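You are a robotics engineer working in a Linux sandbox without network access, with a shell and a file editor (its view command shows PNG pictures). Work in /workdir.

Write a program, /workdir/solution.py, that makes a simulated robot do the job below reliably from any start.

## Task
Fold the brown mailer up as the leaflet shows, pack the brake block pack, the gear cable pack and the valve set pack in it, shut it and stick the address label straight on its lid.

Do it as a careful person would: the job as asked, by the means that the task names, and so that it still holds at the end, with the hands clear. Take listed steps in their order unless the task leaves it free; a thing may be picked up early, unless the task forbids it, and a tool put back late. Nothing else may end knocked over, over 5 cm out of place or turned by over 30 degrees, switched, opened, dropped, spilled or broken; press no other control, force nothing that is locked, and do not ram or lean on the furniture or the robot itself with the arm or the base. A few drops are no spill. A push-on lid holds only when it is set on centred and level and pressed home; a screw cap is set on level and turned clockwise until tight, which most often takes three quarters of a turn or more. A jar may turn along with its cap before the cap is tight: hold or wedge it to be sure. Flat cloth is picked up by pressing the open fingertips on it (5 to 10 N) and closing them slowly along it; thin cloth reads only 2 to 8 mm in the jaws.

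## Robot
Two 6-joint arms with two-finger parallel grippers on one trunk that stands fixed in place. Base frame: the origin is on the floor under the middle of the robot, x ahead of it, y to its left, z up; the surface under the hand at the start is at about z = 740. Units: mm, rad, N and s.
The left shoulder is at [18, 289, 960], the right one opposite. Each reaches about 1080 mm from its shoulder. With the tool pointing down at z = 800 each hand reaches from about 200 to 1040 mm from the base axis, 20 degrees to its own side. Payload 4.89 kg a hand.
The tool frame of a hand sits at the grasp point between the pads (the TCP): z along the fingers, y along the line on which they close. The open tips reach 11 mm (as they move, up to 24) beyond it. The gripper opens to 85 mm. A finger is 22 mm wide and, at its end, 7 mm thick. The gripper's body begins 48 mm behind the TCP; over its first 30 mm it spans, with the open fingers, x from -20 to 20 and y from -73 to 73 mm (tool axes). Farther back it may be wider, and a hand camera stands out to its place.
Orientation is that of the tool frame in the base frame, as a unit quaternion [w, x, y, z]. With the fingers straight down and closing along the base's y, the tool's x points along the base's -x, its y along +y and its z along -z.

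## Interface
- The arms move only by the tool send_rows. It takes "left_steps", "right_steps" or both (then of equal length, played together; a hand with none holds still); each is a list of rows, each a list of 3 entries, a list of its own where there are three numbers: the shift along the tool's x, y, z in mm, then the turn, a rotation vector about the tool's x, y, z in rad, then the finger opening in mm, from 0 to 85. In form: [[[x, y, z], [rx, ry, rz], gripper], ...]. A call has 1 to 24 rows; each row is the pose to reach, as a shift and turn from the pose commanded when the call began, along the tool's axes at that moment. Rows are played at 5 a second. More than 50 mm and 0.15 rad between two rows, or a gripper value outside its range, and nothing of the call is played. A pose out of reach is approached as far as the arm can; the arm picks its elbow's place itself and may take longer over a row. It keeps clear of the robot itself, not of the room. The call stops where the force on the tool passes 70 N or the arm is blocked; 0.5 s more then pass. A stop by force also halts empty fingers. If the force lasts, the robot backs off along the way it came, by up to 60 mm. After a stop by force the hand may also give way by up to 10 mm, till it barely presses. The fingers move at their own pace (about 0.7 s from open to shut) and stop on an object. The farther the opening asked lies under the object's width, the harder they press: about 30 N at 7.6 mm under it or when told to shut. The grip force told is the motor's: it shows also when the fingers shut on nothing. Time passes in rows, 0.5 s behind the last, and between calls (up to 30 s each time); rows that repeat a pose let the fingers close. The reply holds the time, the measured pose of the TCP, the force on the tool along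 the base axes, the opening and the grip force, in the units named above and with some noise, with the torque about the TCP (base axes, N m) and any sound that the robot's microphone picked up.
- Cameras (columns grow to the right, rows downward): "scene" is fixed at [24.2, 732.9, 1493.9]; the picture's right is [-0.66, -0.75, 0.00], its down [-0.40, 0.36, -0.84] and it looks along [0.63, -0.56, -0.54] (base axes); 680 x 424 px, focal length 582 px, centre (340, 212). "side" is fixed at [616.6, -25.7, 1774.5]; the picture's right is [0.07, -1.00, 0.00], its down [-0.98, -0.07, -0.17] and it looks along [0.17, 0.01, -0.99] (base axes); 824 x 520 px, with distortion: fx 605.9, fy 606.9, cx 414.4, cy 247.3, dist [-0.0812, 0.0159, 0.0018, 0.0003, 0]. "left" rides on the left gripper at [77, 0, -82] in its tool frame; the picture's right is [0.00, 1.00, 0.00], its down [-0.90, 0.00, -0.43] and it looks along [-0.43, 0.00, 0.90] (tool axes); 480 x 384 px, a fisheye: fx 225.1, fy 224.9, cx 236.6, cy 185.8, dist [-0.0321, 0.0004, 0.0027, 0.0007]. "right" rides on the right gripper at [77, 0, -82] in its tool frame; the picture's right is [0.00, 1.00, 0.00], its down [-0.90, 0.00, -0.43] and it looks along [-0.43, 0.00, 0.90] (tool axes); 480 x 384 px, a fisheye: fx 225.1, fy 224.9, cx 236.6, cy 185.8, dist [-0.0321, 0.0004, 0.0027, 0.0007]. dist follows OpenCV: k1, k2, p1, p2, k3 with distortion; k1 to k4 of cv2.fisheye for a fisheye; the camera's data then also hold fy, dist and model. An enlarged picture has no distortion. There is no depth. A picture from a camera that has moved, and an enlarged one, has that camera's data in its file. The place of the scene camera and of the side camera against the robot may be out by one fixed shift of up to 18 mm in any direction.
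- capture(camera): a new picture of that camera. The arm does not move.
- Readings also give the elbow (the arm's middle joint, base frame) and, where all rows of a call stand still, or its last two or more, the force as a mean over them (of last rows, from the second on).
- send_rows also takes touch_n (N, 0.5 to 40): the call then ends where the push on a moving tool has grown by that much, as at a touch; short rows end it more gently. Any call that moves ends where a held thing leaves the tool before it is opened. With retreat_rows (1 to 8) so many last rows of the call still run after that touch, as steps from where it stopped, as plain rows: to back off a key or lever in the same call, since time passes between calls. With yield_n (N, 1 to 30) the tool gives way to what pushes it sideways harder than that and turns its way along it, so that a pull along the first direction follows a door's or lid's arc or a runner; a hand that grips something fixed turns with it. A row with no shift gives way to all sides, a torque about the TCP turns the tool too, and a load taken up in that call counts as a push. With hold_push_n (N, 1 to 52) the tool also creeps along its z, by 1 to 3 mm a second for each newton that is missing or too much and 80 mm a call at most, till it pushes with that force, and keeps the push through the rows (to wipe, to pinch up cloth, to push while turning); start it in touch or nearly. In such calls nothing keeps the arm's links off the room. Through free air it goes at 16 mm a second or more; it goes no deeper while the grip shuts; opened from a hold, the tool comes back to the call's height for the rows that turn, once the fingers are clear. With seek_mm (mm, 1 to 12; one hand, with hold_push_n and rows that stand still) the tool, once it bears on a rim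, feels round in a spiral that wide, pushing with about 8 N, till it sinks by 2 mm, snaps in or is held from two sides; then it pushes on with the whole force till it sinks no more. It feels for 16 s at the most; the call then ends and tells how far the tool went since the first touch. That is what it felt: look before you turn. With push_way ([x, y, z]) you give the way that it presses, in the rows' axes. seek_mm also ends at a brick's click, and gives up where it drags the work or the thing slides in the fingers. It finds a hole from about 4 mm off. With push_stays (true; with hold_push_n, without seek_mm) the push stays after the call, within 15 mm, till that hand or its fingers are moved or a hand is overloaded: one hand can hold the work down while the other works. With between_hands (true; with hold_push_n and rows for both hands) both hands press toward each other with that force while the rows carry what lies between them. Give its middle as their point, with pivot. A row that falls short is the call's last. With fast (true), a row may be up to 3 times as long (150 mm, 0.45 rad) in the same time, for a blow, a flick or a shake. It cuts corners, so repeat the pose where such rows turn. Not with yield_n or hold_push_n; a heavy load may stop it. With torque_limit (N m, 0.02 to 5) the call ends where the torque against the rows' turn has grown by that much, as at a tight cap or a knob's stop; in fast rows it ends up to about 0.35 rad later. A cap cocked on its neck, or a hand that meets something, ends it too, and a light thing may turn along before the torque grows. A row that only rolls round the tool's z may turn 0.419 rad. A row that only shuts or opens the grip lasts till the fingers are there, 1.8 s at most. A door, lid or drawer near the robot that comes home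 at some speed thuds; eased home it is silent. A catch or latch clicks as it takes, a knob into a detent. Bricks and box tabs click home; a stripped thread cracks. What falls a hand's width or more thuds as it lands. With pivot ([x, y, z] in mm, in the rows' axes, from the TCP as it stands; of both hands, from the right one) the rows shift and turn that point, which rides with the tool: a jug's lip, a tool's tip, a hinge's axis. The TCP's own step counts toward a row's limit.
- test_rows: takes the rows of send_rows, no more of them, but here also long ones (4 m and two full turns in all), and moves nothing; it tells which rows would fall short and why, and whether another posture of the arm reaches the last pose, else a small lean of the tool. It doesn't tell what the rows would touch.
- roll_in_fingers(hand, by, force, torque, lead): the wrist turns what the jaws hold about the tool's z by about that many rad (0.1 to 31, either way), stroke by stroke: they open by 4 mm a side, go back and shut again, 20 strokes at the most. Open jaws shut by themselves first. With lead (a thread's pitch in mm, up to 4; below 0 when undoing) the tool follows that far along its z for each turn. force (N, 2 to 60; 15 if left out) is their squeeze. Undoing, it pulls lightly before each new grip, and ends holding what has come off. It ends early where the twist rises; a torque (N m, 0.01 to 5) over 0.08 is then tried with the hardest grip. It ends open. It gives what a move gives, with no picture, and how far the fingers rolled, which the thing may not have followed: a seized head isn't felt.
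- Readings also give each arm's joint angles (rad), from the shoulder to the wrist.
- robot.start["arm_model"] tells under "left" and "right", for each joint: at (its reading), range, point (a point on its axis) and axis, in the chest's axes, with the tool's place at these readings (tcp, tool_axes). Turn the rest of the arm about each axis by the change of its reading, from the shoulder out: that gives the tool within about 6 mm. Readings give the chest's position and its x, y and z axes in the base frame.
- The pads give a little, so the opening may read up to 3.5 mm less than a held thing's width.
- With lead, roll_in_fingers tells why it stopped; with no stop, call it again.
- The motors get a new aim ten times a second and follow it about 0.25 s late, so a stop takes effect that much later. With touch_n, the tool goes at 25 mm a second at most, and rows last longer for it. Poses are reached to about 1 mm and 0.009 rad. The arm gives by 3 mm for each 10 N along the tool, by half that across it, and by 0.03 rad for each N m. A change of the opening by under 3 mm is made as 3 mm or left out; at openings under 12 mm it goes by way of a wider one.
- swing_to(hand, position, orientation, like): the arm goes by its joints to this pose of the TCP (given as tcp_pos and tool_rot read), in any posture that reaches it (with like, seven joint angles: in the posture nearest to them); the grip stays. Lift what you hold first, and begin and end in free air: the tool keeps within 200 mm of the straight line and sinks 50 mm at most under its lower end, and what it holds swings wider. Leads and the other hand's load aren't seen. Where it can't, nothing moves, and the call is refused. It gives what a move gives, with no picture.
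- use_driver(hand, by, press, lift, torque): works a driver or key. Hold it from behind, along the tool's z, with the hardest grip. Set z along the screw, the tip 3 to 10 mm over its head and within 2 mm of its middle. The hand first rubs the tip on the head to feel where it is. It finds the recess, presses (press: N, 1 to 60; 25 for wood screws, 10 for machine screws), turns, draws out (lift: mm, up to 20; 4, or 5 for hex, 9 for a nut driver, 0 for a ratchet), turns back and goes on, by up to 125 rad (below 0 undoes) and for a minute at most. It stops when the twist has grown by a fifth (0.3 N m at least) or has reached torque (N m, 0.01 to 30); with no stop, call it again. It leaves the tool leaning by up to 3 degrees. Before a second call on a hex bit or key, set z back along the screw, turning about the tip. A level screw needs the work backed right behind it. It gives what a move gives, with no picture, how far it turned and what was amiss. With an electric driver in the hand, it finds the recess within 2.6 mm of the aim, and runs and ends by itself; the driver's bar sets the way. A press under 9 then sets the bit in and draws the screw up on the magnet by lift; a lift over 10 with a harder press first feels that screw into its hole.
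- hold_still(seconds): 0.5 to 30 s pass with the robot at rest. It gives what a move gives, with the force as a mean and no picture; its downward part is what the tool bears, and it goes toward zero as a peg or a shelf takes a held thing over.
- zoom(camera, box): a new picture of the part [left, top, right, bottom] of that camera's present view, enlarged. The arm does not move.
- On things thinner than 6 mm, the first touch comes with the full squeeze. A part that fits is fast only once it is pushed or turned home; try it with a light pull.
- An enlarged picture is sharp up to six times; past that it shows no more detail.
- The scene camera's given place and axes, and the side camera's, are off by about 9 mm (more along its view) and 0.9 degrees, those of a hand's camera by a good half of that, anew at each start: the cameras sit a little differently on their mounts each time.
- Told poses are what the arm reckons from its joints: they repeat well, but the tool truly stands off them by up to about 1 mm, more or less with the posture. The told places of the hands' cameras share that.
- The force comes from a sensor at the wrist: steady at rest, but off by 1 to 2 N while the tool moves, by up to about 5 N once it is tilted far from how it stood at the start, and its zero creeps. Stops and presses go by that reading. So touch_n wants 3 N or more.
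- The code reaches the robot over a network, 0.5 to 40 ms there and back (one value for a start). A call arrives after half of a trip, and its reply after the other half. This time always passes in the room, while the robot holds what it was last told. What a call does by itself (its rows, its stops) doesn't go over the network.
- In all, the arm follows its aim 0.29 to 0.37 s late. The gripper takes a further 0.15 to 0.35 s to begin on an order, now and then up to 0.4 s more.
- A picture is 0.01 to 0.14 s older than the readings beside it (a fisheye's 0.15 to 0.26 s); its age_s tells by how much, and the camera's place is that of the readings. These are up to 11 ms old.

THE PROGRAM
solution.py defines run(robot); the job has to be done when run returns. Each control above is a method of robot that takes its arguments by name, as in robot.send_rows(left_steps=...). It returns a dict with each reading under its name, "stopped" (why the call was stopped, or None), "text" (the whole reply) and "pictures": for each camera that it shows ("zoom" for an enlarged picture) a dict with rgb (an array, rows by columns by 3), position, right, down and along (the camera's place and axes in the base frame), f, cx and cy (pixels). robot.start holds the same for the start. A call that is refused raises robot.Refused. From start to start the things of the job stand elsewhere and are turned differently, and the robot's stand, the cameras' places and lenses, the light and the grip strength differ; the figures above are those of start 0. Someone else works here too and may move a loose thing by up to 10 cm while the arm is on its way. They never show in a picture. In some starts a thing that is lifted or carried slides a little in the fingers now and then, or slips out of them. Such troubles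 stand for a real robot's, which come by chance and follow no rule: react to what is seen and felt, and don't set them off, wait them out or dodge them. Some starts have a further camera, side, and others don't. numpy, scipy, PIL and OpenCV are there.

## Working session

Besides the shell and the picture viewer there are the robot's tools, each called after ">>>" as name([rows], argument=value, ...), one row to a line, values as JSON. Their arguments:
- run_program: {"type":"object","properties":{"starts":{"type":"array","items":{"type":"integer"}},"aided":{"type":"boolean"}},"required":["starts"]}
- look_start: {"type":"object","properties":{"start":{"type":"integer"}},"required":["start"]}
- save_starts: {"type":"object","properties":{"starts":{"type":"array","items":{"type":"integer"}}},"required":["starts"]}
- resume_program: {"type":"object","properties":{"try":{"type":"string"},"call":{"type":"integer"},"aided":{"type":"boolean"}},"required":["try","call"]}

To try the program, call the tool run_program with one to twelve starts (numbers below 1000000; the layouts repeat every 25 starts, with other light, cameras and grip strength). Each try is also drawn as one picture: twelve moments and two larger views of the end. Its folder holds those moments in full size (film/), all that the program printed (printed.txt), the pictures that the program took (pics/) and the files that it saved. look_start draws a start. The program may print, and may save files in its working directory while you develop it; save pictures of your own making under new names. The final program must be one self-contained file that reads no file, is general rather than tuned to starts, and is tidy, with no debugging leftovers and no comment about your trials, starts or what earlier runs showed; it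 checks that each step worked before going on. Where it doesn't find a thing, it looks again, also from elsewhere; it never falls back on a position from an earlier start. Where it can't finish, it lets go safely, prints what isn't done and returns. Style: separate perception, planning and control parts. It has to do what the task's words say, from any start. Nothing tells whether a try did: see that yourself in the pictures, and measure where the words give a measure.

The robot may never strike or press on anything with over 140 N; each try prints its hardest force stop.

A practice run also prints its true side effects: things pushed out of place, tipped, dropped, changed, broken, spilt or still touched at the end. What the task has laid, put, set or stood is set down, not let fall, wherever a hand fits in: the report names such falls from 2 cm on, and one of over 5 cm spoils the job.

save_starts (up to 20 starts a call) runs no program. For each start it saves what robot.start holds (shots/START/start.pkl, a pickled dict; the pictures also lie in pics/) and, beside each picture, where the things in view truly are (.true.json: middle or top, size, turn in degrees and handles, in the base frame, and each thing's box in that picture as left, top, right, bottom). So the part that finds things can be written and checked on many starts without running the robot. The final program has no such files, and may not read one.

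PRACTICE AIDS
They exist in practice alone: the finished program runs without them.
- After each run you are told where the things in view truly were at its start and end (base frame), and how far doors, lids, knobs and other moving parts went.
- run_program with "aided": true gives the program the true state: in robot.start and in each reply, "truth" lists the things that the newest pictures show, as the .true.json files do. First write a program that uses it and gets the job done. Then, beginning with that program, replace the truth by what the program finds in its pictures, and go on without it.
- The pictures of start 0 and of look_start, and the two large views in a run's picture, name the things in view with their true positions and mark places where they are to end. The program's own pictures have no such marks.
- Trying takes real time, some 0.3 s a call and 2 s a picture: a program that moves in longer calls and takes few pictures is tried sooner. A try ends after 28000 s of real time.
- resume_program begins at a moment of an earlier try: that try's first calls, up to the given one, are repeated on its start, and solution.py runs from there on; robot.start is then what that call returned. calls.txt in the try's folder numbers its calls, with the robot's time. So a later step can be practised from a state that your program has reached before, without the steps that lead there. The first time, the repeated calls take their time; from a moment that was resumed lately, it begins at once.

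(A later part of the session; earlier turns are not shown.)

```bash
cd /workdir; cat src/4_control.py src/5_job.py
```

```text
# ======================================================================================
# Control: checked moves, touches and readings
# ======================================================================================

class Rig:
    """Moves the hands through waypoints in the base frame and keeps the latest readings."""

    ROW_TIME = 0.2
    ROW_TURN = 7.5
    ROWS_A_CALL = 24
    STIFFNESS = 2.5

    def __init__(self, robot):
        self.robot = robot
        self.reading = robot.start
        self.arms = {hand: Arm(robot.start, hand) for hand in HANDS}
        self.commanded = {hand: self.measured(hand) for hand in HANDS}
        self.aim = dict(self.commanded)
        self.opening = {hand: min(85.0, self.width(hand)) for hand in HANDS}
        self.table_front = 550.0
        self.heard = ''
        self.at_rest = True

    def measured(self, hand):
        w, x, y, z = self.reading[f'{hand}_tool_rot']
        return pose(self.reading[f'{hand}_tcp_pos'], Rotation.from_quat([x, y, z, w]).as_matrix())

    def joints(self, hand):
        return np.array(self.reading[f'{hand}_joint angles'])[Arm.MOVING]

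    def width(self, hand):
        return self.reading[f'{hand}_grip_width']

    def squeeze(self, hand):
        return self.reading[f'{hand}_finger_force']

    def lift_force(self, hand):
        return self.reading[f'{hand}_contact_force'][2]

    def balls(self):
        """Balls that cover both arms and hands as they stand."""
        parts = []
        for hand in HANDS:
            fingers = hand_balls(self.width(hand))
            parts += [self.arms[hand].balls(self.joints(hand)),
                      np.column_stack([apply(self.measured(hand), fingers[:, :3]), fingers[:, 3]])]
        return np.vstack(parts)

    def picture(self, camera):
        """A picture is a little old when it comes, so the arms first come to rest."""
        if not self.at_rest:
            self.reading, self.at_rest = self.robot.hold_still(seconds=0.5), True
        return self.robot.capture(camera=camera)['pictures'][camera]

    def rows(self, start, opening, waypoints):
        """The poses and openings, one for each row, that lead through the waypoints."""
        rows = []
        for point in waypoints:
            distance, angle = apart(start, point.pose)
            count = max(1, int(np.ceil(max(distance / point.step, angle / self.ROW_TURN) - 1e-6)))
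            goal = opening if point.opening is None else point.opening
            rows += [(blend(start, point.pose, part), opening + part * (goal - opening))
                     for part in np.arange(1, count + 1) / count]
            rows += [rows[-1]] * round(point.wait / self.ROW_TIME)
            start, opening = point.pose, goal
        return rows

    def reaches(self, hand, target):
        joints = self.joints(hand)
        for part in np.linspace(0, 1, 7)[1:]:
            joints = self.arms[hand].solve(blend(self.aim[hand], target, part), joints)
            if joints is None:
                return False
        return joints[2] > 0.25

    def check(self, rows):
        """Refuse rows that are out of reach, or bring an arm to the table or to the other arm."""
        joints = {hand: self.joints(hand) for hand in HANDS}
        balls = {hand: self.arms[hand].balls(joints[hand]) for hand in HANDS}
        count = len(rows['left'])
        for index in (*range(1, count - 1, 2), count - 1):
            for hand in HANDS:
                solved = self.arms[hand].solve(rows[hand][index][0], joints[hand])
                if solved is None:
                    raise Trouble(f'a path is out of reach of the {hand} arm')
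                if solved is not joints[hand]:
                    joints[hand], balls[hand] = solved, self.arms[hand].balls(solved)
                x, _, z, radius = balls[hand].T
                if (np.hypot(np.maximum(self.table_front - x, 0), np.maximum(z - TABLE, 0)) < radius + 5).any():
                    raise Trouble(f'a path would bring the {hand} arm to the table')
            left, right = balls['left'], balls['right']
            if (np.linalg.norm(left[:, None, :3] - right[:, :3], axis=2) < left[:, 3:] + right[:, 3]).any():
                raise Trouble('a path would bring the arms together')

    def move(self, paths, **options):
        """Play the hands' paths together. Tells whether a touch that was asked for ended the move."""
        rows = self.in_step({hand: self.rows(self.aim[hand], self.opening[hand], paths.get(hand, []))
                             for hand in HANDS})
        self.check(rows)
        self.at_rest, resumed = False, 0
        while rows['left']:
            stop, played = self.send({hand: rows[hand][:self.ROWS_A_CALL] for hand in HANDS}, paths, options)
            rows = {hand: rows[hand][played:] for hand in HANDS}
            if not stop:
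                continue
            if 'left the tool' in stop and resumed < 8:
                # This stop also comes when a finger leaves the card; the job checks its own grips.
                resumed += 1
                lead = {hand: self.rows(self.commanded[hand], rows[hand][0][1], path([rows[hand][0][0]], 20))
                        for hand in HANDS}
                rows = {hand: first + rows[hand][1:] for hand, first in self.in_step(lead).items()}
                continue
            self.aim.update({hand: self.commanded[hand] for hand in paths})
            if 'touch_n' in options and 'asked' in stop:
                return True
            self.aim = dict(self.commanded)
            raise Trouble(stop)
        return False

    def in_step(self, rows):
        """Both hands' rows at one length: a hand that is done stays where it is."""
        count = max(map(len, rows.values()))
        last = {hand: rows[hand][-1] if rows[hand] else (self.aim[hand], self.opening[hand]) for hand in HANDS}
        return {hand: rows[hand] + [last[hand]] * (count - len(rows[hand])) for hand in HANDS}

    def send(self, rows, moving, options):
        """One call. Gives why it was stopped, if it was, and how many rows were completed."""
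        steps = {}
        for hand in HANDS:
            here = self.commanded[hand]
            if hand in moving or not np.array_equal(here, rows[hand][0][0]):
                steps[f'{hand}_steps'] = [[apply(inverse(here), frame[:3, 3]).tolist(), twist(here, frame).tolist(),
                                           float(np.clip(opening, 0, 85))] for frame, opening in rows[hand]]
        self.reading = self.robot.send_rows(**steps, **options)
        self.heard += ''.join(re.findall(r'heard:(.*)', self.reading['text']))
        short = re.search(r'.*out of reach.*', self.reading['text'])
        stop, last = self.reading['stopped'] or (short and short.group()), len(rows['left'])
        row = re.search(r'row (\d+)', stop or '')
        last = min(int(row.group(1)), last) if row else last
        for hand in HANDS:
            self.aim[hand], self.opening[hand] = rows[hand][last - 1]
            self.commanded[hand] = self.measured(hand) if stop else self.aim[hand]
        return stop, last - 1 if stop else last

    def grip(self, hand, opening):
        self.move({hand: path([self.aim[hand]], opening=opening, wait=FINGER_TIME)})

    def feel(self, hand, target, force=4):
        """Go slowly towards the target. Tells whether the hand touched something on its way."""
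        return self.move({hand: path([target], 8)}, touch_n=force)

    def bear_down(self, hand, force, idle):
        """Press down with about this force; idle is what the sensor read before the touch."""
        for _ in range(4):
            missing = force - (self.lift_force(hand) - idle)
            if abs(missing) < 0.12 * force:
                return
            self.move({hand: path([raised(self.aim[hand], -missing / self.STIFFNESS)], 4, wait=0.2)})
        if abs(force - (self.lift_force(hand) - idle)) > 0.4 * force:
            raise Trouble(f'the {hand} hand finds nothing firm to press on')
# ======================================================================================
# The job: its steps, each checked and tried again if need be
# ======================================================================================

TRIES = 4
CRUISE_HEIGHT = 260


def both(name, angle):
    return {f'{side} {name}': angle for side in HANDS}


class Job:
    """Keeps what is known of the things, and does the steps of the job."""

    def __init__(self, robot):
        self.rig = Rig(robot)
        self.eyes = Eyes()
        self.room = None
        self.mailer, self.folds = None, {}
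        self.station = None
        self.packs = {}
        self.label = None
        self.carried = None

    def steps(self):
        return [('find the things', self.survey),
                ('bring the mailer to the edge of the table', self.bring_to_edge),
                ('fold the front wall', self.fold_front_wall),
                ('fold the back wall', self.fold_back_wall),
                ('fold the ears', self.fold_ears),
                ('fold the side walls', self.fold_side_walls),
                ('put the packs in', self.pack_all),
                ('fold the wings and the tuck', self.fold_lid),
                ('shut the lid', self.shut_lid),
                ('stick the label on', self.stick_label)]

    # ---- Looking

    def shots(self, cameras=HANDS):
        pictures = {camera: self.rig.picture(camera) for camera in cameras}
        return [self.eyes.shot(camera, picture, self.rig.balls()) for camera, picture in pictures.items()]

    def stance(self):
        """A frame near the mailer, square to the robot, in which the places to look from are given."""
        x, y = (720, 0) if self.mailer is None else self.mailer[:2, 3]
        return planar(np.clip(x, 620, 760), np.clip(y, -120, 120), -90, TABLE)

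    def home(self, hand):
        return path([self.stance() @ for_hand(hand, HOME)], opening=0)

    def rise(self, hand, height):
        """The hand's way up to a height: back along its own axis until it is over the walls, then straight up."""
        back = drawn_back(self.rig.aim[hand], 100)
        back = back if self.rig.reaches(hand, back) else self.rig.aim[hand]
        return path([back, raised(back, max(0, TABLE + height - back[2, 3]))])

    def go_home(self, hands=HANDS):
        """The hands rise, then go to the sides of the mailer. Neither may be under or round anything."""
        self.rig.move({hand: self.rise(hand, 170) + self.home(hand) for hand in hands})

    def views(self, hands=HANDS):
        """Shots from one lookout after the other, for as long as they are asked for."""
        for lookout, hand in product(LOOKOUTS, hands):
            self.rig.move({hand: path([self.stance() @ for_hand(hand, lookout)])})
            shots = self.shots([hand])
            self.rig.move({hand: self.home(hand)})
            yield shots

    def find(self, what, detect, shots, hands=HANDS):
        """What detect finds in the shots, or else in further ones from elsewhere."""
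        found = detect(shots)
        if found is None:
            self.go_home(hands)
            for more in self.views(hands):
                found = detect(more)
                if found is not None:
                    break
            else:
                raise Trouble(f'the {what} is not to be seen')
        return found

    def look(self, guesses=(), hands=HANDS):
        """Measure the mailer's pose and folds. guesses are changes that its folds may have undergone."""
        loose = {name: 4 for name in PANELS if 'wall' in name or 'ear' in name or name in ('lid', 'tuck')
                 if abs(self.folds.get(name, 0)) > 10}
        loose.update({name: 15 for guess in guesses for name in guess})
        guesses = [{**self.folds, **guess, 'base': 0} for guess in (*guesses, {})]
        # While the back wall is bent only a little, the lid may lie flat and hold the base up.
        guesses += [{**folds, 'base': folds['back wall']} for folds in guesses if 10 < folds.get('back wall', 0) < 60]
        self.mailer, self.folds = self.find(
            'mailer', lambda shots: self.eyes.mailer(shots, self.mailer, guesses, loose), self.shots(hands), hands)

    def survey(self):
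        """Find all the things, calibrate the hands' cameras on the flat mailer and feel for the table's edge."""
        start = [self.eyes.shot(camera, self.rig.robot.start['pictures'][camera], self.rig.balls())
                 for camera in (*HANDS, 'scene')]
        for _ in range(TRIES):
            self.mailer = self.find('mailer', self.eyes.flat_mailer, start)
            self.go_home()
            start = self.shots()
            shots = start + [shot for more in self.views() for shot in more]
            mailer = self.eyes.calibrate(shots, self.find('mailer', self.eyes.flat_mailer, start))
            if mailer is not None:
                break
        else:
            raise Trouble('the views of the mailer do not agree')
        self.mailer = mailer
        self.label = self.find('label', self.eyes.label_on_stand, shots)
        for pack in PACKS:
            self.packs[pack] = self.find(pack.name, lambda some: self.eyes.pack(some, pack), shots)
        left, right = (self.feel_edge(hand) for hand in HANDS)
        yaw = np.degrees(np.arctan2(*(right - left)[1::-1]))
        self.room = Room(planar(np.interp(0, [right[1], left[1]], [right[0], left[0]]), 0, yaw, TABLE))
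        self.rig.table_front = min(left[0], right[0])

    def feel_edge(self, hand):
        """A point on the table's front edge, beside the mailer."""
        points = solid_points(mailer_solids(self.mailer, {}))
        front = points[points[:, 0] < points[:, 0].min() + 110, 1]
        y = max(front.max() + 45, 150) if hand == 'left' else min(front.min() - 45, -150)

        def probe(x, z):
            return tool((x, y, TABLE + z), attitude(0, 0, 180))

        for x in points[:, 0].min() - np.array([60, 130, 200]):
            x = min(x, 620)
            self.rig.move({hand: path([probe(x, 130), probe(x, 30)])})
            if not self.rig.feel(hand, probe(x, -12)) and self.rig.feel(hand, probe(x + 260, -12)):
                edge = self.rig.measured(hand)[0, 3] + 11
                self.rig.move({hand: path([probe(edge - 40, -12), probe(edge - 40, 130)]) + self.home(hand)})
                return np.array([edge, y])
            self.rig.move({hand: path([raised(self.rig.aim[hand], 130)])})
        raise Trouble('the edge of the table is not to be felt')

    # ---- Moving the mailer and shoving packs

    def bring_to_edge(self):
        route, blocking = self.room.plan(self.mailer, self.packs, self.label)
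        self.station = route[-1]
        for _ in range(TRIES):
            if not blocking:
                break
            sweep = self.room.sweep(route)
            for pack in sorted(blocking, key=lambda pack: -self.room.along(self.packs[pack])):
                self.shove(pack, lambda spot: not self.room.in_the_way(
< truncated lines 307-387 >
... min(self.room.length(before, end) for end in grips(pack, found)) < 25

    def shove(self, pack, suits):
        """Drag a pack with the fingertips until it lies at a place that suits."""
        for _ in range(2 * TRIES):
            start = self.packs[pack]
            if suits(start):
                return
            press = next((frame for frame in shoving_poses(pack, start) if self.free_for_hand(frame, 0)), None)
            if press is None:
                raise Trouble(f'the {pack.name} is out of reach')
            self.cruise('right', raised(press, 70), 0)
            if not self.sight(pack):
                continue
            flat = [solid for solid in mailer_solids(self.mailer, self.folds) if solid[0][2, 2] > 0.99]
            start, press = self.packs[pack], shift(*(self.packs[pack] - start)[:3, 3]) @ press
            spot = self.room.parking(pack, self.packs, flat, suits)
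            way = (spot - start)[:3, 3]
            way *= min(1 + 12 / np.linalg.norm(way), 70 / np.linalg.norm(way))
            self.rig.move({'right': path([raised(press, 20)])})
            idle = self.rig.lift_force('right')
            if self.rig.feel('right', raised(press, -5)):
                self.rig.bear_down('right', 9, idle)
                end = shift(*way * OVERDRAG) @ self.rig.aim['right']
                self.rig.move({'right': path([end], 10, wait=0.4)})
                self.packs[pack] = shift(*way) @ start
            self.rig.move({'right': path([raised(self.rig.aim['right'], 75)], 20)})
            self.sight(pack)
        raise Trouble(f'the {pack.name} does not follow the fingers')

    # ---- Folding

    def play(self, hand, waypoints, side='right'):
        """Run a path that is given in the mailer's frame, mirrored if it is for the left side."""
        waypoints = [point._replace(pose=for_hand(side, point.pose)) for point in waypoints]
        self.rig.move({hand: placed(self.mailer, waypoints)})

    def confirm(self, hand):
        """Look once more, with this hand's camera, just before the mailer is worked on."""
        before = self.mailer
        self.look(hands=[hand])
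        distance, angle = apart(before, self.mailer)
        if distance > 10 or angle > 4:
            raise Trouble('the mailer has moved')

    def hold(self, hold, side='right'):
        """Press the mailer on the table with the hand from the other side."""
        hand, spot = OTHER[side], self.mailer @ for_hand(side, hold.pose)
        self.rig.move({hand: path([raised(spot, 130), raised(spot, 70)], opening=hold.opening)})
        idle = self.rig.lift_force(hand)
        if not self.rig.feel(hand, raised(spot, -6)) or self.rig.measured(hand)[2, 3] > spot[2, 3] + 8:
            raise Trouble('the mailer is not under the fingers')
        self.rig.bear_down(hand, hold.force, idle)

    def back_off(self):
        """Take both hands off whatever they are at, and out of the way."""
        pinching = [hand for hand in HANDS if self.rig.opening[hand] == 0 and self.rig.width(hand) > 1]
        for hand in pinching:
            self.rig.grip(hand, self.rig.width(hand) + 25)
        self.rig.move({hand: path([self.rig.aim[hand] @ shift(z=-70)], 15) for hand in HANDS
                       if self.rig.aim[hand][2, 3] < TABLE + 200 or hand in pinching} or {'left': self.home('left')})
        self.go_home()

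    def work(self, action, outcomes, wanted, overhanging=False):
        """Do an action on the mailer until the wanted folds are seen to lie in their ranges.

        outcomes are the changes of its folds that the action may bring, the intended one first.
        """
        for _ in range(TRIES):
            self.seat(overhanging)
            try:
                action()
                self.go_home()
            except Trouble as trouble:
                print(f'Starting a step over: {trouble}')
                self.back_off()
            self.look(outcomes)
            amiss = [name for name, (low, high) in wanted.items() if not low <= self.folds.get(name, 0) <= high]
            if not amiss:
                return
        raise Trouble(f'the {amiss[0]} stands at {self.folds.get(amiss[0], 0):.0f} degrees')

    def held(self, hold, plan, side='right'):
        """An action: one hand holds the mailer down while the other runs the path that plan gives."""
        def action():
            self.hold(hold, side)
            self.confirm(side)
            self.play(side, plan(), side)
        return action

    def fold_front_wall(self):
        self.work(self.held(BACK_WALL_HOLD, plan_back_crease),
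                  [{'back wall': 27}], {'back wall': (18, 50)}, overhanging=True)
        self.work(self.held(FLAT_HOLD, plan_front_wall),
                  [{'front wall': 94, **both('front ear', -42)}, {'front wall': 45}],
                  {'front wall': (82, 104)}, overhanging=True)

    def fold_back_wall(self):
        def press_over():
            self.held(SIDE_HOLD, lambda: plan_back_wall(self.folds['back wall']))()
            self.play('left', plan_lid_lift())
            self.rig.move({hand: placed(self.mailer, waypoints) for hand, waypoints in plan_overfold().items()})
            self.play('left', plan_lid_drop())
            self.hold(SIDE_HOLD)
            self.play('right', plan_back_release())

        self.work(self.held(BASE_HOLD, lambda: plan_back_lift(self.folds['back wall'])),
                  [{'back wall': 41}], {'back wall': (34, 70)})
        self.work(press_over, [{'back wall': 93, 'lid': -22, **both('back ear', -42)}, {'back wall': 90, 'lid': 0},
                               {'back wall': 65}], {'back wall': (82, 104), 'lid': (-35, -8)})

    def fold_ears(self):
        for side in ('right', 'left'):
            self.fold_ear_pair(side)

    def fold_ear_pair(self, side):
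        ears = {end: f'{side} {end} ear' for end in ('back', 'front')}

        def plan():
            return [point for end, ear in ears.items() if self.folds[ear] < 60
                    for point in plan_ear(end, self.folds[f'{end} wall'], self.folds[ear])]

        self.work(self.held(INSIDE_HOLD, plan, side),
                  [dict.fromkeys(ears.values(), 82), *({ear: 82} for ear in ears.values())],
                  dict.fromkeys(ears.values(), (60, 110)))

    def fold_side_walls(self):
        for side in ('right', 'left'):
            self.crease_side(side)
            self.close_side(side)

    def crease_side(self, side):
        outer = f'{side} outer wall'
        waypoints = (plan_uprighting() if side == 'right' else []) + plan_side_crease()
        self.work(self.held(FIRM_INSIDE_HOLD, lambda: waypoints, side),
                  [{outer: 30, 'front wall': 90, 'back wall': 90}], {outer: (22, 60)}, overhanging=True)

    def close_side(self, side):
        outer, top, inner = (f'{side} {name}' for name in ('outer wall', 'wall top', 'inner wall'))

        def plan():
            if self.folds.get(inner, 0) < 30:
                return plan_side_wall(self.folds[outer])
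            return plan_uprighting() + plan_side_retake(self.folds[outer])

        def close():
            self.rig.heard = ''
            self.held(FIRM_INSIDE_HOLD, plan, side)()
            for depth in (7, 11):
                self.play(side, plan_side_press(depth), side)
                if 'click' in self.rig.heard:
                    break

        self.work(close, [{outer: 90, top: 86, inner: 93, f'{side} front ear': 90, f'{side} back ear': 90},
                          {outer: 46, top: 37, inner: 65}, {outer: 46}], {outer: (82, 98)})

    # ---- Packing

    def grip_for(self, pack, frame):
        """The pack's pose as seen from an end from which the hand can take it, or None."""
        return next((end for end in grips(pack, frame)
                     if self.free_for_hand(end @ pack_grip(pack), pack.width + 18)), None)

    def pick(self, pack):
        """Take a pack from the table. Gives the pose at which it lay."""
        for _ in range(2 * TRIES):
            self.shove(pack, lambda spot: self.grip_for(pack, spot) is not None)
            self.cruise('right', raised(self.grip_for(pack, self.packs[pack]) @ pack_grip(pack), 60), pack.width + 18)
            end = self.grip_for(pack, self.packs[pack]) if self.sight(pack) else None
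            if end is None:
                continue
            grip = end @ pack_grip(pack)
            self.rig.move({'right': path([raised(grip, 25)], 20)})
            if not self.rig.feel('right', grip):
                self.rig.grip('right', pack.width - 8)
                if self.holds(pack):
                    self.carried = pack
                    return end
                self.rig.grip('right', pack.width + 18)
            self.rig.move({'right': path([raised(grip, 60)], 20)})
        raise Trouble(f'the {pack.name} is not to be gripped')

    def holds(self, pack):
        return self.rig.squeeze('right') > 5 and abs(self.rig.width('right') - pack.width) < 5

    def put_in(self, pack):
        start = inverse(self.mailer) @ self.pick(pack)
        self.play('right', path([frame @ pack_grip(pack) for frame in plan_carry(pack, start)], 30))
        if self.holds(pack):
            self.confirm('left')
            above, inside = (frame @ pack_grip(pack) for frame in (above_slot(pack), pack_in_box(pack)))
            self.play('right', path([above, blend(above, inside, 0.7)], 12))
            self.rig.feel('right', self.mailer @ inside)
            self.rig.grip('right', pack.width + 5)
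            self.carried = None
            self.play('right', path([above], 15) + path([tool((0, -10, 130), attitude(0, 0, -90))]))
        self.carried = None

    def is_in(self, pack):
        frame = self.eyes.pack(self.shots(['right']), pack, around(self.mailer, 90), CARD)
        if frame is None:
            return False
        x, y, _ = np.abs(solid_points([(inverse(self.mailer) @ frame, pack.slab)])).max(axis=0)
        return x < 88 and y < 58

    def pack_all(self):
        highest = raised(tuck_pinch(0, 0), 50)
        self.station = max(self.room.packing_stations(self.packs, self.label),
                           key=lambda station: self.rig.reaches('right', station @ highest))
        for pack in PACKS:
            for _ in range(TRIES):
                self.seat()
                self.put_in(pack)
                done = self.is_in(pack)
                self.go_home()
                if done:
                    del self.packs[pack]
                    break
                self.look()
                self.packs[pack] = self.find(pack.name, lambda some: self.eyes.pack(some, pack), self.shots())
            else:
                raise Trouble(f'the {pack.name} is not in the box')
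        self.look()

    # ---- Shutting

    def fold_lid(self):
        def upright():
            self.play('right', path([raised(WALL_PINCH, 90), raised(WALL_PINCH, 30)], opening=40))
            self.confirm('left')
            self.play('right', path([WALL_PINCH], 10) + path([WALL_PINCH], opening=0, wait=FINGER_TIME))
            self.play('left', plan_lid_uprighting(self.folds['lid']) + plan_lid_release())
            self.play('right', path([WALL_PINCH], opening=40, wait=FINGER_TIME) + path([raised(WALL_PINCH, 70)]))

        def wing(side):
            def action():
                self.play(OTHER[side], plan_lid_pinch(self.folds['lid']), side)
                self.confirm(side)
                self.play(side, plan_wing(), side)
                self.play(OTHER[side], plan_lid_release(), side)
            return action

        self.work(upright, [{'lid': 0}], {'lid': (-10, 12)})
        for side in ('right', 'left'):
            name = f'{side} wing'
            self.work(wing(side), [{name: 91}, {name: 50}], {name: (80, 110)})
        self.work(self.held(RIM_HOLD, lambda: plan_tuck(self.folds['lid'])),
                  [{'lid': 20, 'tuck': 46}, {'tuck': 46}], {'lid': (8, 45), 'tuck': (32, 90)})

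    def shut_lid(self):
        self.work(self.held(RIM_HOLD, lambda: plan_shutting(self.folds['lid'], self.folds['tuck'])),
                  [{'lid': 91, 'tuck': 90}, {'lid': 70, 'tuck': 90}, {'lid': 48, 'tuck': 70}], {'lid': (86, 96)})

    # ---- Labelling

    def take_label(self):
        for _ in range(2 * TRIES):
            before = self.label
            self.cruise('left', before @ LABEL_VIEW, 0)
            shots = self.shots(['left'])
            found = self.eyes.label_on_stand(shots, before)
            self.label = found if found is not None else self.find('label', self.eyes.label_on_stand, shots, ['left'])
            if apart(before, self.label)[0] > 25:
                continue
            self.rig.move({'left': placed(self.label, plan_label_nip())})
            self.rig.move({'left': placed(self.label, plan_label_peel())})
            return
        raise Trouble('the label is not to be gripped')

    def stick_label(self):
        self.take_label()
        spot = self.mailer @ LABEL_SPOT
        self.rig.move({'left': path([raised(spot @ laying(LABEL_DROOP), 50)], 30)})
        self.confirm('right')
        spot = self.mailer @ LABEL_SPOT
        self.rig.move({'left': placed(spot, path([raised(laying(LABEL_DROOP), 10)], 15)
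                                      + path(map(laying, span(LABEL_DROOP, 8, 3)), 4))})
        self.rig.move({'right': placed(spot, path([shift(x=40) @ thumb(25, 60), thumb(25, 8)])
                                       + path([thumb(25, -2)], 4, wait=0.6))})
        self.rig.move({'left': placed(spot, path([raised(laying(8), 3)], opening=20, wait=FINGER_TIME)
                                      + path([shift(y=-40, z=3) @ laying(8)], 6)
                                      + path([shift(-150, -60, 80) @ laying(8)]))})
        self.rig.move({'right': placed(spot, plan_dabs())})
        self.go_home()
        self.look([{'lid': 91}])
        label = self.eyes.label_near(self.shots(), self.mailer @ LABEL_SPOT, ON_TABLE)
        if label is None or abs(yaw_of(inverse(self.mailer) @ label)) > 8:
            raise Trouble('the label is not seen to lie straight on the lid')

    def let_go(self):
        """End safely: set down what is carried, and take the hands clear."""
        if self.carried is not None and self.holds(self.carried):
            here = self.rig.aim['right']
            self.rig.feel('right', raised(here, TABLE + 24 - here[2, 3]))
            self.rig.grip('right', self.carried.width + 8)
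        self.back_off()


def run(robot):
    job = Job(robot)
    steps = job.steps()
    for index, (_, step) in enumerate(steps):
        try:
            step()
        except (Trouble, robot.Refused) as trouble:
            print(f'Stopped: {trouble}. Not done: {", ".join(name for name, _ in steps[index:])}.')
            try:
                job.let_go()
            except (Trouble, robot.Refused) as more:
                print(f'The hands could not be taken clear: {more}.')
            return
    print('The mailer is folded, packed, shut and labelled.')
```

```bash
cd /workdir; sed -n 140,232p src/5_job.py; cat src/1_geometry.py
```

```text
        self.station = route[-1]
        for _ in range(TRIES):
            if not blocking:
                break
            sweep = self.room.sweep(route)
            for pack in sorted(blocking, key=lambda pack: -self.room.along(self.packs[pack])):
                self.shove(pack, lambda spot: not self.room.in_the_way(
                    route, sweep, solid_points([(spot, pack.slab)]), 28))
            self.go_home()
            self.look()
            route, blocking = self.room.plan(self.mailer, self.packs, self.label, [self.room.along(self.station)])
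        for goal in route[1:-1]:
            self.drag(goal, lambda: self.room.length(self.mailer, goal) < 25)
        self.seat(overhanging=True)

    def seated(self, overhanging):
        """Whether the mailer is at its station; if it is to overhang, both its sides must do so as planned."""
        sides = np.array([(-142, -55, 0), (142, -55, 0)])
        along, depth, _ = np.abs(apply(inverse(self.station) @ self.mailer, sides) - sides).max(axis=0)
        return along < 20 and depth < (6 if overhanging else 16)

    def seat(self, overhanging=False):
        """Bring the mailer to its station, if it is not there."""
        if self.folds.get('front wall', 0) < 60:
            self.drag(self.station, lambda: self.seated(overhanging))
            return
        for _ in range(TRIES):
            if self.seated(overhanging):
                return
            self.slide()
        raise Trouble('the mailer does not stay where it is put')

    def drag(self, goal, arrived):
        """Drag the flat mailer with two fingertips."""
        for _ in range(4 * TRIES):
            if arrived():
                return
            tracks = self.room.stroke(self.mailer, goal, self.folds)
            poses = {hand: [fingertip(point, DOWN, attitude(10, 180, 180)) for point in track]
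                     for hand, track in tracks.items()}
            self.rig.move({hand: path([raised(poses[hand][0], z) for z in (110, 30)]) for hand in HANDS})
            self.rig.move({hand: path([raised(poses[hand][0], 2)], 10) for hand in HANDS})
            self.rig.move({hand: path([raised(poses[hand][0], -4)], 3, wait=0.4)
                           + path([raised(frame, -4) for frame in poses[hand]], wait=0.4)
                           + path([raised(poses[hand][-1], 15)], 10) for hand in HANDS})
            self.mailer = self.room.leg(self.mailer, goal, [min(1, 110 / self.room.length(self.mailer, goal))])[0]
            self.go_home()
            self.look()
        raise Trouble('the mailer does not follow the fingers')

    def slide(self):
        """Slide the mailer to its station by its front wall."""
        here = self.mailer @ panel_frames(self.folds)['base'] @ FRONT_PINCH
        there = self.station @ FRONT_PINCH
        self.rig.move({'right': path([drawn_back(here, 190), here @ shift(z=-35)], opening=44)})
        if not self.rig.feel('right', here):
            self.rig.grip('right', 0)
            if self.rig.width('right') > 1:
                self.rig.move({'right': path([there], 15, wait=0.4)})
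                self.mailer = self.station
            self.rig.grip('right', 44)
        self.go_home()
        self.look()

    def cruise(self, hand, target, opening):
        """Go to a pose from above, passing over the open lid."""
        here = self.rig.aim[hand]
        if np.linalg.norm((target - here)[:2, 3]) > 30:
            height = CRUISE_HEIGHT if self.folds.get('back wall', 0) > 10 > self.folds.get('lid', 0) else 130
            self.rig.move({hand: self.rise(hand, height) + path([drawn_back(target, height), target], opening=opening)})
        else:
            self.rig.move({hand: path([target], opening=opening)})

    def free_for_hand(self, frame, opening):
        """Whether the right hand reaches the pose, and can come down to it clear of the mailer."""
        points = solid_points(mailer_solids(self.mailer, self.folds))[::3]
        points = points[points[:, 2] > TABLE + 12]
        way = [frame, *(drawn_back(raised(frame, 70), height) for height in span(100, CRUISE_HEIGHT, 40))]
        return (all(hand_gap(place, opening, points) > 8 for place in way)
                and all(self.rig.reaches('right', place) for place in (way[0], way[1], way[-1])))

    def sight(self, pack):
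        """Look for a pack from where the right hand is. Tells whether it lies where it was thought to."""
        before, shots = self.packs[pack], self.shots(['right'])
        found = self.eyes.pack(shots, pack, around(before))
        self.packs[pack] = found if found is not None else self.find(
            pack.name, lambda some: self.eyes.pack(some, pack), shots)
        return found is not None and min(self.room.length(before, end) for end in grips(pack, found)) < 25

    def shove(self, pack, suits):
        """Drag a pack with the fingertips until it lies at a place that suits."""
        for _ in range(2 * TRIES):
            start = self.packs[pack]
"""Fold a flat mailer up, put three packs in it, shut it and stick a label on its lid.

The file has five parts: geometry, perception, planning, control and the job.
Lengths are in mm and angles in degrees, except for the arms' joint angles (rad).
A pose is a 4 x 4 matrix. The mailer's frame has its origin on the table under the middle
of its base, x towards its right side, y towards its lid and z up. "Folds" is a dict of
crease angles, each named after the panel that it turns; a missing one lies flat.
"""
import re
from collections import namedtuple
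from itertools import chain, combinations, product, repeat

import cv2
import numpy as np
from scipy.spatial.transform import Rotation


class Trouble(Exception):
    """A step did not go as it should."""


# ======================================================================================
# Geometry: poses, the things of the job and the robot's body
# ======================================================================================

TABLE = 740.0
HANDS = ('left', 'right')
OTHER = {'left': 'right', 'right': 'left'}
DOWN = np.array([0.0, 0.0, -1.0])


def unit(vector):
    return np.asarray(vector, float) / np.linalg.norm(vector)


def sin_cos(angle):
    return np.sin(np.radians(angle)), np.cos(np.radians(angle))


def span(first, last, step):
    """Even steps from first to last, none longer than step."""
    return np.linspace(first, last, int(abs(last - first) / step) + 2)


def pose(point, rotation=np.eye(3)):
    matrix = np.eye(4)
    matrix[:3, :3], matrix[:3, 3] = rotation, point
    return matrix


def shift(x=0.0, y=0.0, z=0.0):
    return pose((x, y, z))


def turn(axis, angle, about=(0, 0, 0)):
    rotation = cv2.Rodrigues(unit(axis) * np.radians(angle))[0]
    return pose(about - rotation @ about, rotation)


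def planar(x, y, yaw, z=0.0):
    sin, cos = sin_cos(yaw)
    return pose((x, y, z), [[cos, -sin, 0], [sin, cos, 0], [0, 0, 1]])


def yaw_of(frame):
    return float(np.degrees(np.arctan2(frame[1, 0], frame[0, 0])))


def inverse(frame):
    return pose(-frame[:3, :3].T @ frame[:3, 3], frame[:3, :3].T)


def apply(frame, points):
    return np.asarray(points, float) @ frame[:3, :3].T + frame[:3, 3]


def raised(frame, height):
    return shift(z=height) @ frame


def twist(a, b):
    """The rotation vector (rad, in a's axes) that turns pose a like pose b."""
    return Rotation.from_matrix(a[:3, :3].T @ b[:3, :3]).as_rotvec()


def apart(a, b):
    """The distance and the angle between two poses."""
    return np.linalg.norm(a[:3, 3] - b[:3, 3]), np.degrees(np.linalg.norm(twist(a, b)))


def blend(a, b, part):
    return pose(a[:3, 3] + part * (b[:3, 3] - a[:3, 3]), a[:3, :3] @ cv2.Rodrigues(part * twist(a, b))[0])


def axes(z, x):
    """The rotation with this z axis whose x axis is nearest to x."""
    z = unit(z)
    x = unit(x - z * (z @ x))
    return np.column_stack([x, np.cross(z, x), z])


def rectangle(left, right, near, far):
    return [(left, near), (right, near), (right, far), (left, far)]


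class Slab:
    """A flat solid: a convex, counter-clockwise outline from z = 0 to its thickness."""

    def __init__(self, corners, thickness):
        self.corners = np.array(corners, float)
        self.thickness = thickness
        self.sides = np.roll(self.corners, -1, axis=0) - self.corners
        rim = np.vstack([np.linspace(corner, corner + side, int(np.linalg.norm(side) / 5) + 1, endpoint=False)
                         for corner, side in zip(self.corners, self.sides)])
        self.rims = np.stack([np.column_stack([rim, np.full(len(rim), z)]) for z in (0, thickness)])

    def distance(self, points):
        """How far points lie outside the outline, seen along z; below zero inside it."""
        offsets = np.asarray(points, float)[..., None, :2] - self.corners
        parts = np.clip((offsets * self.sides).sum(-1) / (self.sides ** 2).sum(-1), 0, 1)
        distance = np.linalg.norm(offsets - parts[..., None] * self.sides, axis=-1).min(-1)
        inside = (self.sides[:, 0] * offsets[..., 1] >= self.sides[:, 1] * offsets[..., 0]).all(-1)
        return np.where(inside, -distance, distance)


def block(length, width, height):
    return Slab(rectangle(-length / 2, length / 2, -width / 2, width / 2), height)


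CARD = 3.0
Panel = namedtuple('Panel', 'parent hinge axis slab')


def lay_out_panels():
    """The panels of the flat mailer, each after its parent. The base may rock on its back crease."""
    def panel(parent, hinge, axis, corners):
        return Panel(parent, (*hinge, CARD / 2), axis, Slab(corners, CARD))

    panels = {
        'base': panel(None, (0, 54), (-1, 0, 0), rectangle(-93.4, 93.4, -54, 54)),
        'front wall': panel('base', (0, -54), (-1, 0, 0), rectangle(-91, 91, -113, -54)),
        'back wall': panel('base', (0, 54), (1, 0, 0), rectangle(-91, 91, 54, 112.8)),
        'lid': panel('back wall', (0, 112.8), (1, 0, 0), rectangle(-83, 83, 112.8, 217.5)),
        'tuck': panel('lid', (0, 217.5), (1, 0, 0), [(-77.8, 217.5), (77.8, 217.5), (77.8, 250), (72, 264),
                                                     (58, 270.3), (-58, 270.3), (-72, 264), (-77.8, 250)]),
    }
    ear = [(90, 57.5), (140, 57.5), (140, 95.5), (116, 109), (90, 111.5)]
    right_half = (
        ('back ear', 'back wall', 90, ear),
        ('front ear', 'front wall', 90, [(x, -y) for x, y in reversed(ear)]),
        ('outer wall', 'base', 93.4, rectangle(93.4, 152.3, -55.5, 55.5)),
        ('wall top', 'outer wall', 152.3, rectangle(152.3, 159.1, -51.5, 51.5)),
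        ('inner wall', 'wall top', 159.1, [(159.1, -51.5), (216.8, -48.3), (216.8, 48.3), (159.1, 51.5)]),
        ('wing', 'lid', 82.2, [(82.2, 115), (97, 118.5), (109, 127), (120, 140), (132.3, 161), (132.3, 194),
                               (82.2, 211)]),
    )
    for (side, sign), (name, parent, crease, corners) in product((('right', 1), ('left', -1)), right_half):
        parent = parent if parent in panels else f'{side} {parent}'
        corners = [(sign * x, y) for x, y in corners][::sign]
        panels[f'{side} {name}'] = panel(parent, (sign * crease, 0), (0, -sign, 0), corners)
    return panels


PANELS = lay_out_panels()


def panel_frames(folds):
    """For each panel, the pose that takes it from the flat mailer to the folded one."""
    frames = {None: np.eye(4)}
    for name, panel in PANELS.items():
        frames[name] = frames[panel.parent] @ turn(panel.axis, folds.get(name, 0), panel.hinge)
    return frames


def mailer_solids(mailer, folds):
    frames = panel_frames(folds)
    return [(mailer @ frames[name], panel.slab) for name, panel in PANELS.items()]


def solid_points(solids):
    return np.vstack([apply(frame, slab.rims.reshape(-1, 3)) for frame, slab in solids])


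class Pack(namedtuple('Pack', 'name length width height hue')):
    """A pack's frame lies on the table under its middle, with x along its length."""

    @property
    def slab(self):
        return block(self.length, self.width, self.height)


PACKS = (Pack('brake block pack', 78, 42, 18, hue=350),
         Pack('gear cable pack', 75, 52, 16, hue=222),
         Pack('valve set pack', 60, 36, 17, hue=50))

# The label's frame lies in its middle, with y towards the top of its print. On its stand,
# the lower end of the label is free.
LABEL = block(50, 76, 0.1)
LABEL_HEIGHT = 60.0
STAND_FOOT = (shift(y=32, z=-LABEL_HEIGHT), block(80, 100, 20))


def tip_length(opening):
    """How far the fingertips stand out beyond the tool's origin."""
    return float(np.interp(opening, [0, 20, 40, 60, 85], [24, 23.6, 21.8, 18.5, 11]))


def finger_points(opening, finger):
    """Points along the edges of one finger (+1 or -1 along the tool's y), in the tool's frame."""
    pad = [(x, y, z) for x in (-11, 11) for y in (0, 7) for z in (0, -37.5)]
    link = [(x, y, z) for x in (-7.5, 7.5) for y, z in ((6, -6.5), (11, -6.5), (13, -12), (13, -42))]
    points = np.vstack([np.linspace(a, b, 24) for part in (pad, link) for a, b in combinations(part, 2)])
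    return (points + (0, opening / 2, tip_length(opening))) * (1, finger, 1)


def hand_balls(opening):
    """Balls (x, y, z, radius) that cover a hand, in the tool's frame."""
    half, tip = opening / 2, tip_length(opening)
    finger = [(half + 5, tip - depth, 13) for depth in (6, 18, 30)]
    finger += [(half + 9, tip - 46, 20), (half + 24, tip - 48, 18), (half / 2 + 38, tip / 2 - 50, 18),
               (half / 4 + 55, -65 - half / 2, 19), (half / 2 + 10, -52, 24), (26, -82, 29)]
    balls = [(0, sign * y, z, radius) for y, z, radius in finger for sign in (1, -1)]
    balls += [(0, 0, z, 44) for z in (-120, -150, -180)] + [(-40, 0, -105, 30), (84, 0, -102, 28)]
    return np.array(balls, float)


class Arm:
    """The kinematics of one arm, from the model that the robot tells."""

    MOVING = [0, 1, 3, 4, 5, 6]

    def __init__(self, start, hand):
        model = start['arm_model'][hand]
        chest = pose(start['chest position'], np.array(start['chest axes']).T)
        self.zero = np.array(model['at'])[self.MOVING]
        self.limits = np.array(model['range'])[self.MOVING]
        self.points = apply(chest, np.array(model['point'])[self.MOVING])
        self.axes = np.array([unit(chest[:3, :3] @ model['axis'][joint]) for joint in self.MOVING])
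        tool_axes = np.array(model['tool_axes'])
        self.tool = chest @ pose(model['tcp'], axes(tool_axes[2], tool_axes[0]))

    def chain(self, joints):
        """The joints' points and axes, and the tool's pose."""
        frame, points, directions = np.eye(4), [], []
        for point, axis, angle in zip(self.points, self.axes, np.degrees(joints - self.zero)):
            frame = frame @ turn(axis, angle, point)
            points.append(apply(frame, point))
            directions.append(frame[:3, :3] @ axis)
        return np.array(points), np.array(directions), frame @ self.tool

    def solve(self, target, joints):
        """The joint angles near the given ones that put the tool at the target, or None."""
        for _ in range(40):
            points, directions, tool = self.chain(joints)
            error = np.concatenate([(target[:3, 3] - tool[:3, 3]) / 300, tool[:3, :3] @ twist(tool, target)])
            if np.abs(error).max() < 1e-3:
                within = (joints > self.limits[:, 0] + 0.03) & (joints < self.limits[:, 1] - 0.03)
                return joints if within.all() else None
            jacobian = np.vstack([np.cross(directions, tool[:3, 3] - points).T / 300, directions.T])
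            step = jacobian.T @ np.linalg.solve(jacobian @ jacobian.T + 1e-4 * np.eye(6), error)
            joints = joints + step * min(1, 0.3 / np.abs(step).max())
        return None

    def balls(self, joints):
        """Balls (x, y, z, radius) that cover the arm down to the hand."""
        points, directions, tool = self.chain(joints)
        _, shoulder, elbow, wrist_1, wrist_2, wrist_3 = points
        across = directions[2] * np.sign((wrist_2 - wrist_1) @ directions[2])
        onward = unit(wrist_3 - wrist_2)
        links = ((shoulder, elbow + 130 * across, 60), (elbow + 150 * across, elbow - 25 * across, 62),
                 (elbow, wrist_1, 46), (wrist_1 - 35 * across, wrist_2 + 10 * across, 46),
                 (wrist_2 - 25 * onward, wrist_3 + 10 * onward, 46),
                 (wrist_3 - 25 * tool[:3, 2], apply(tool, (0, 0, -200)), 46))
        return np.vstack([np.linspace((*a, radius), (*b, radius), 10) for a, b, radius in links])
```

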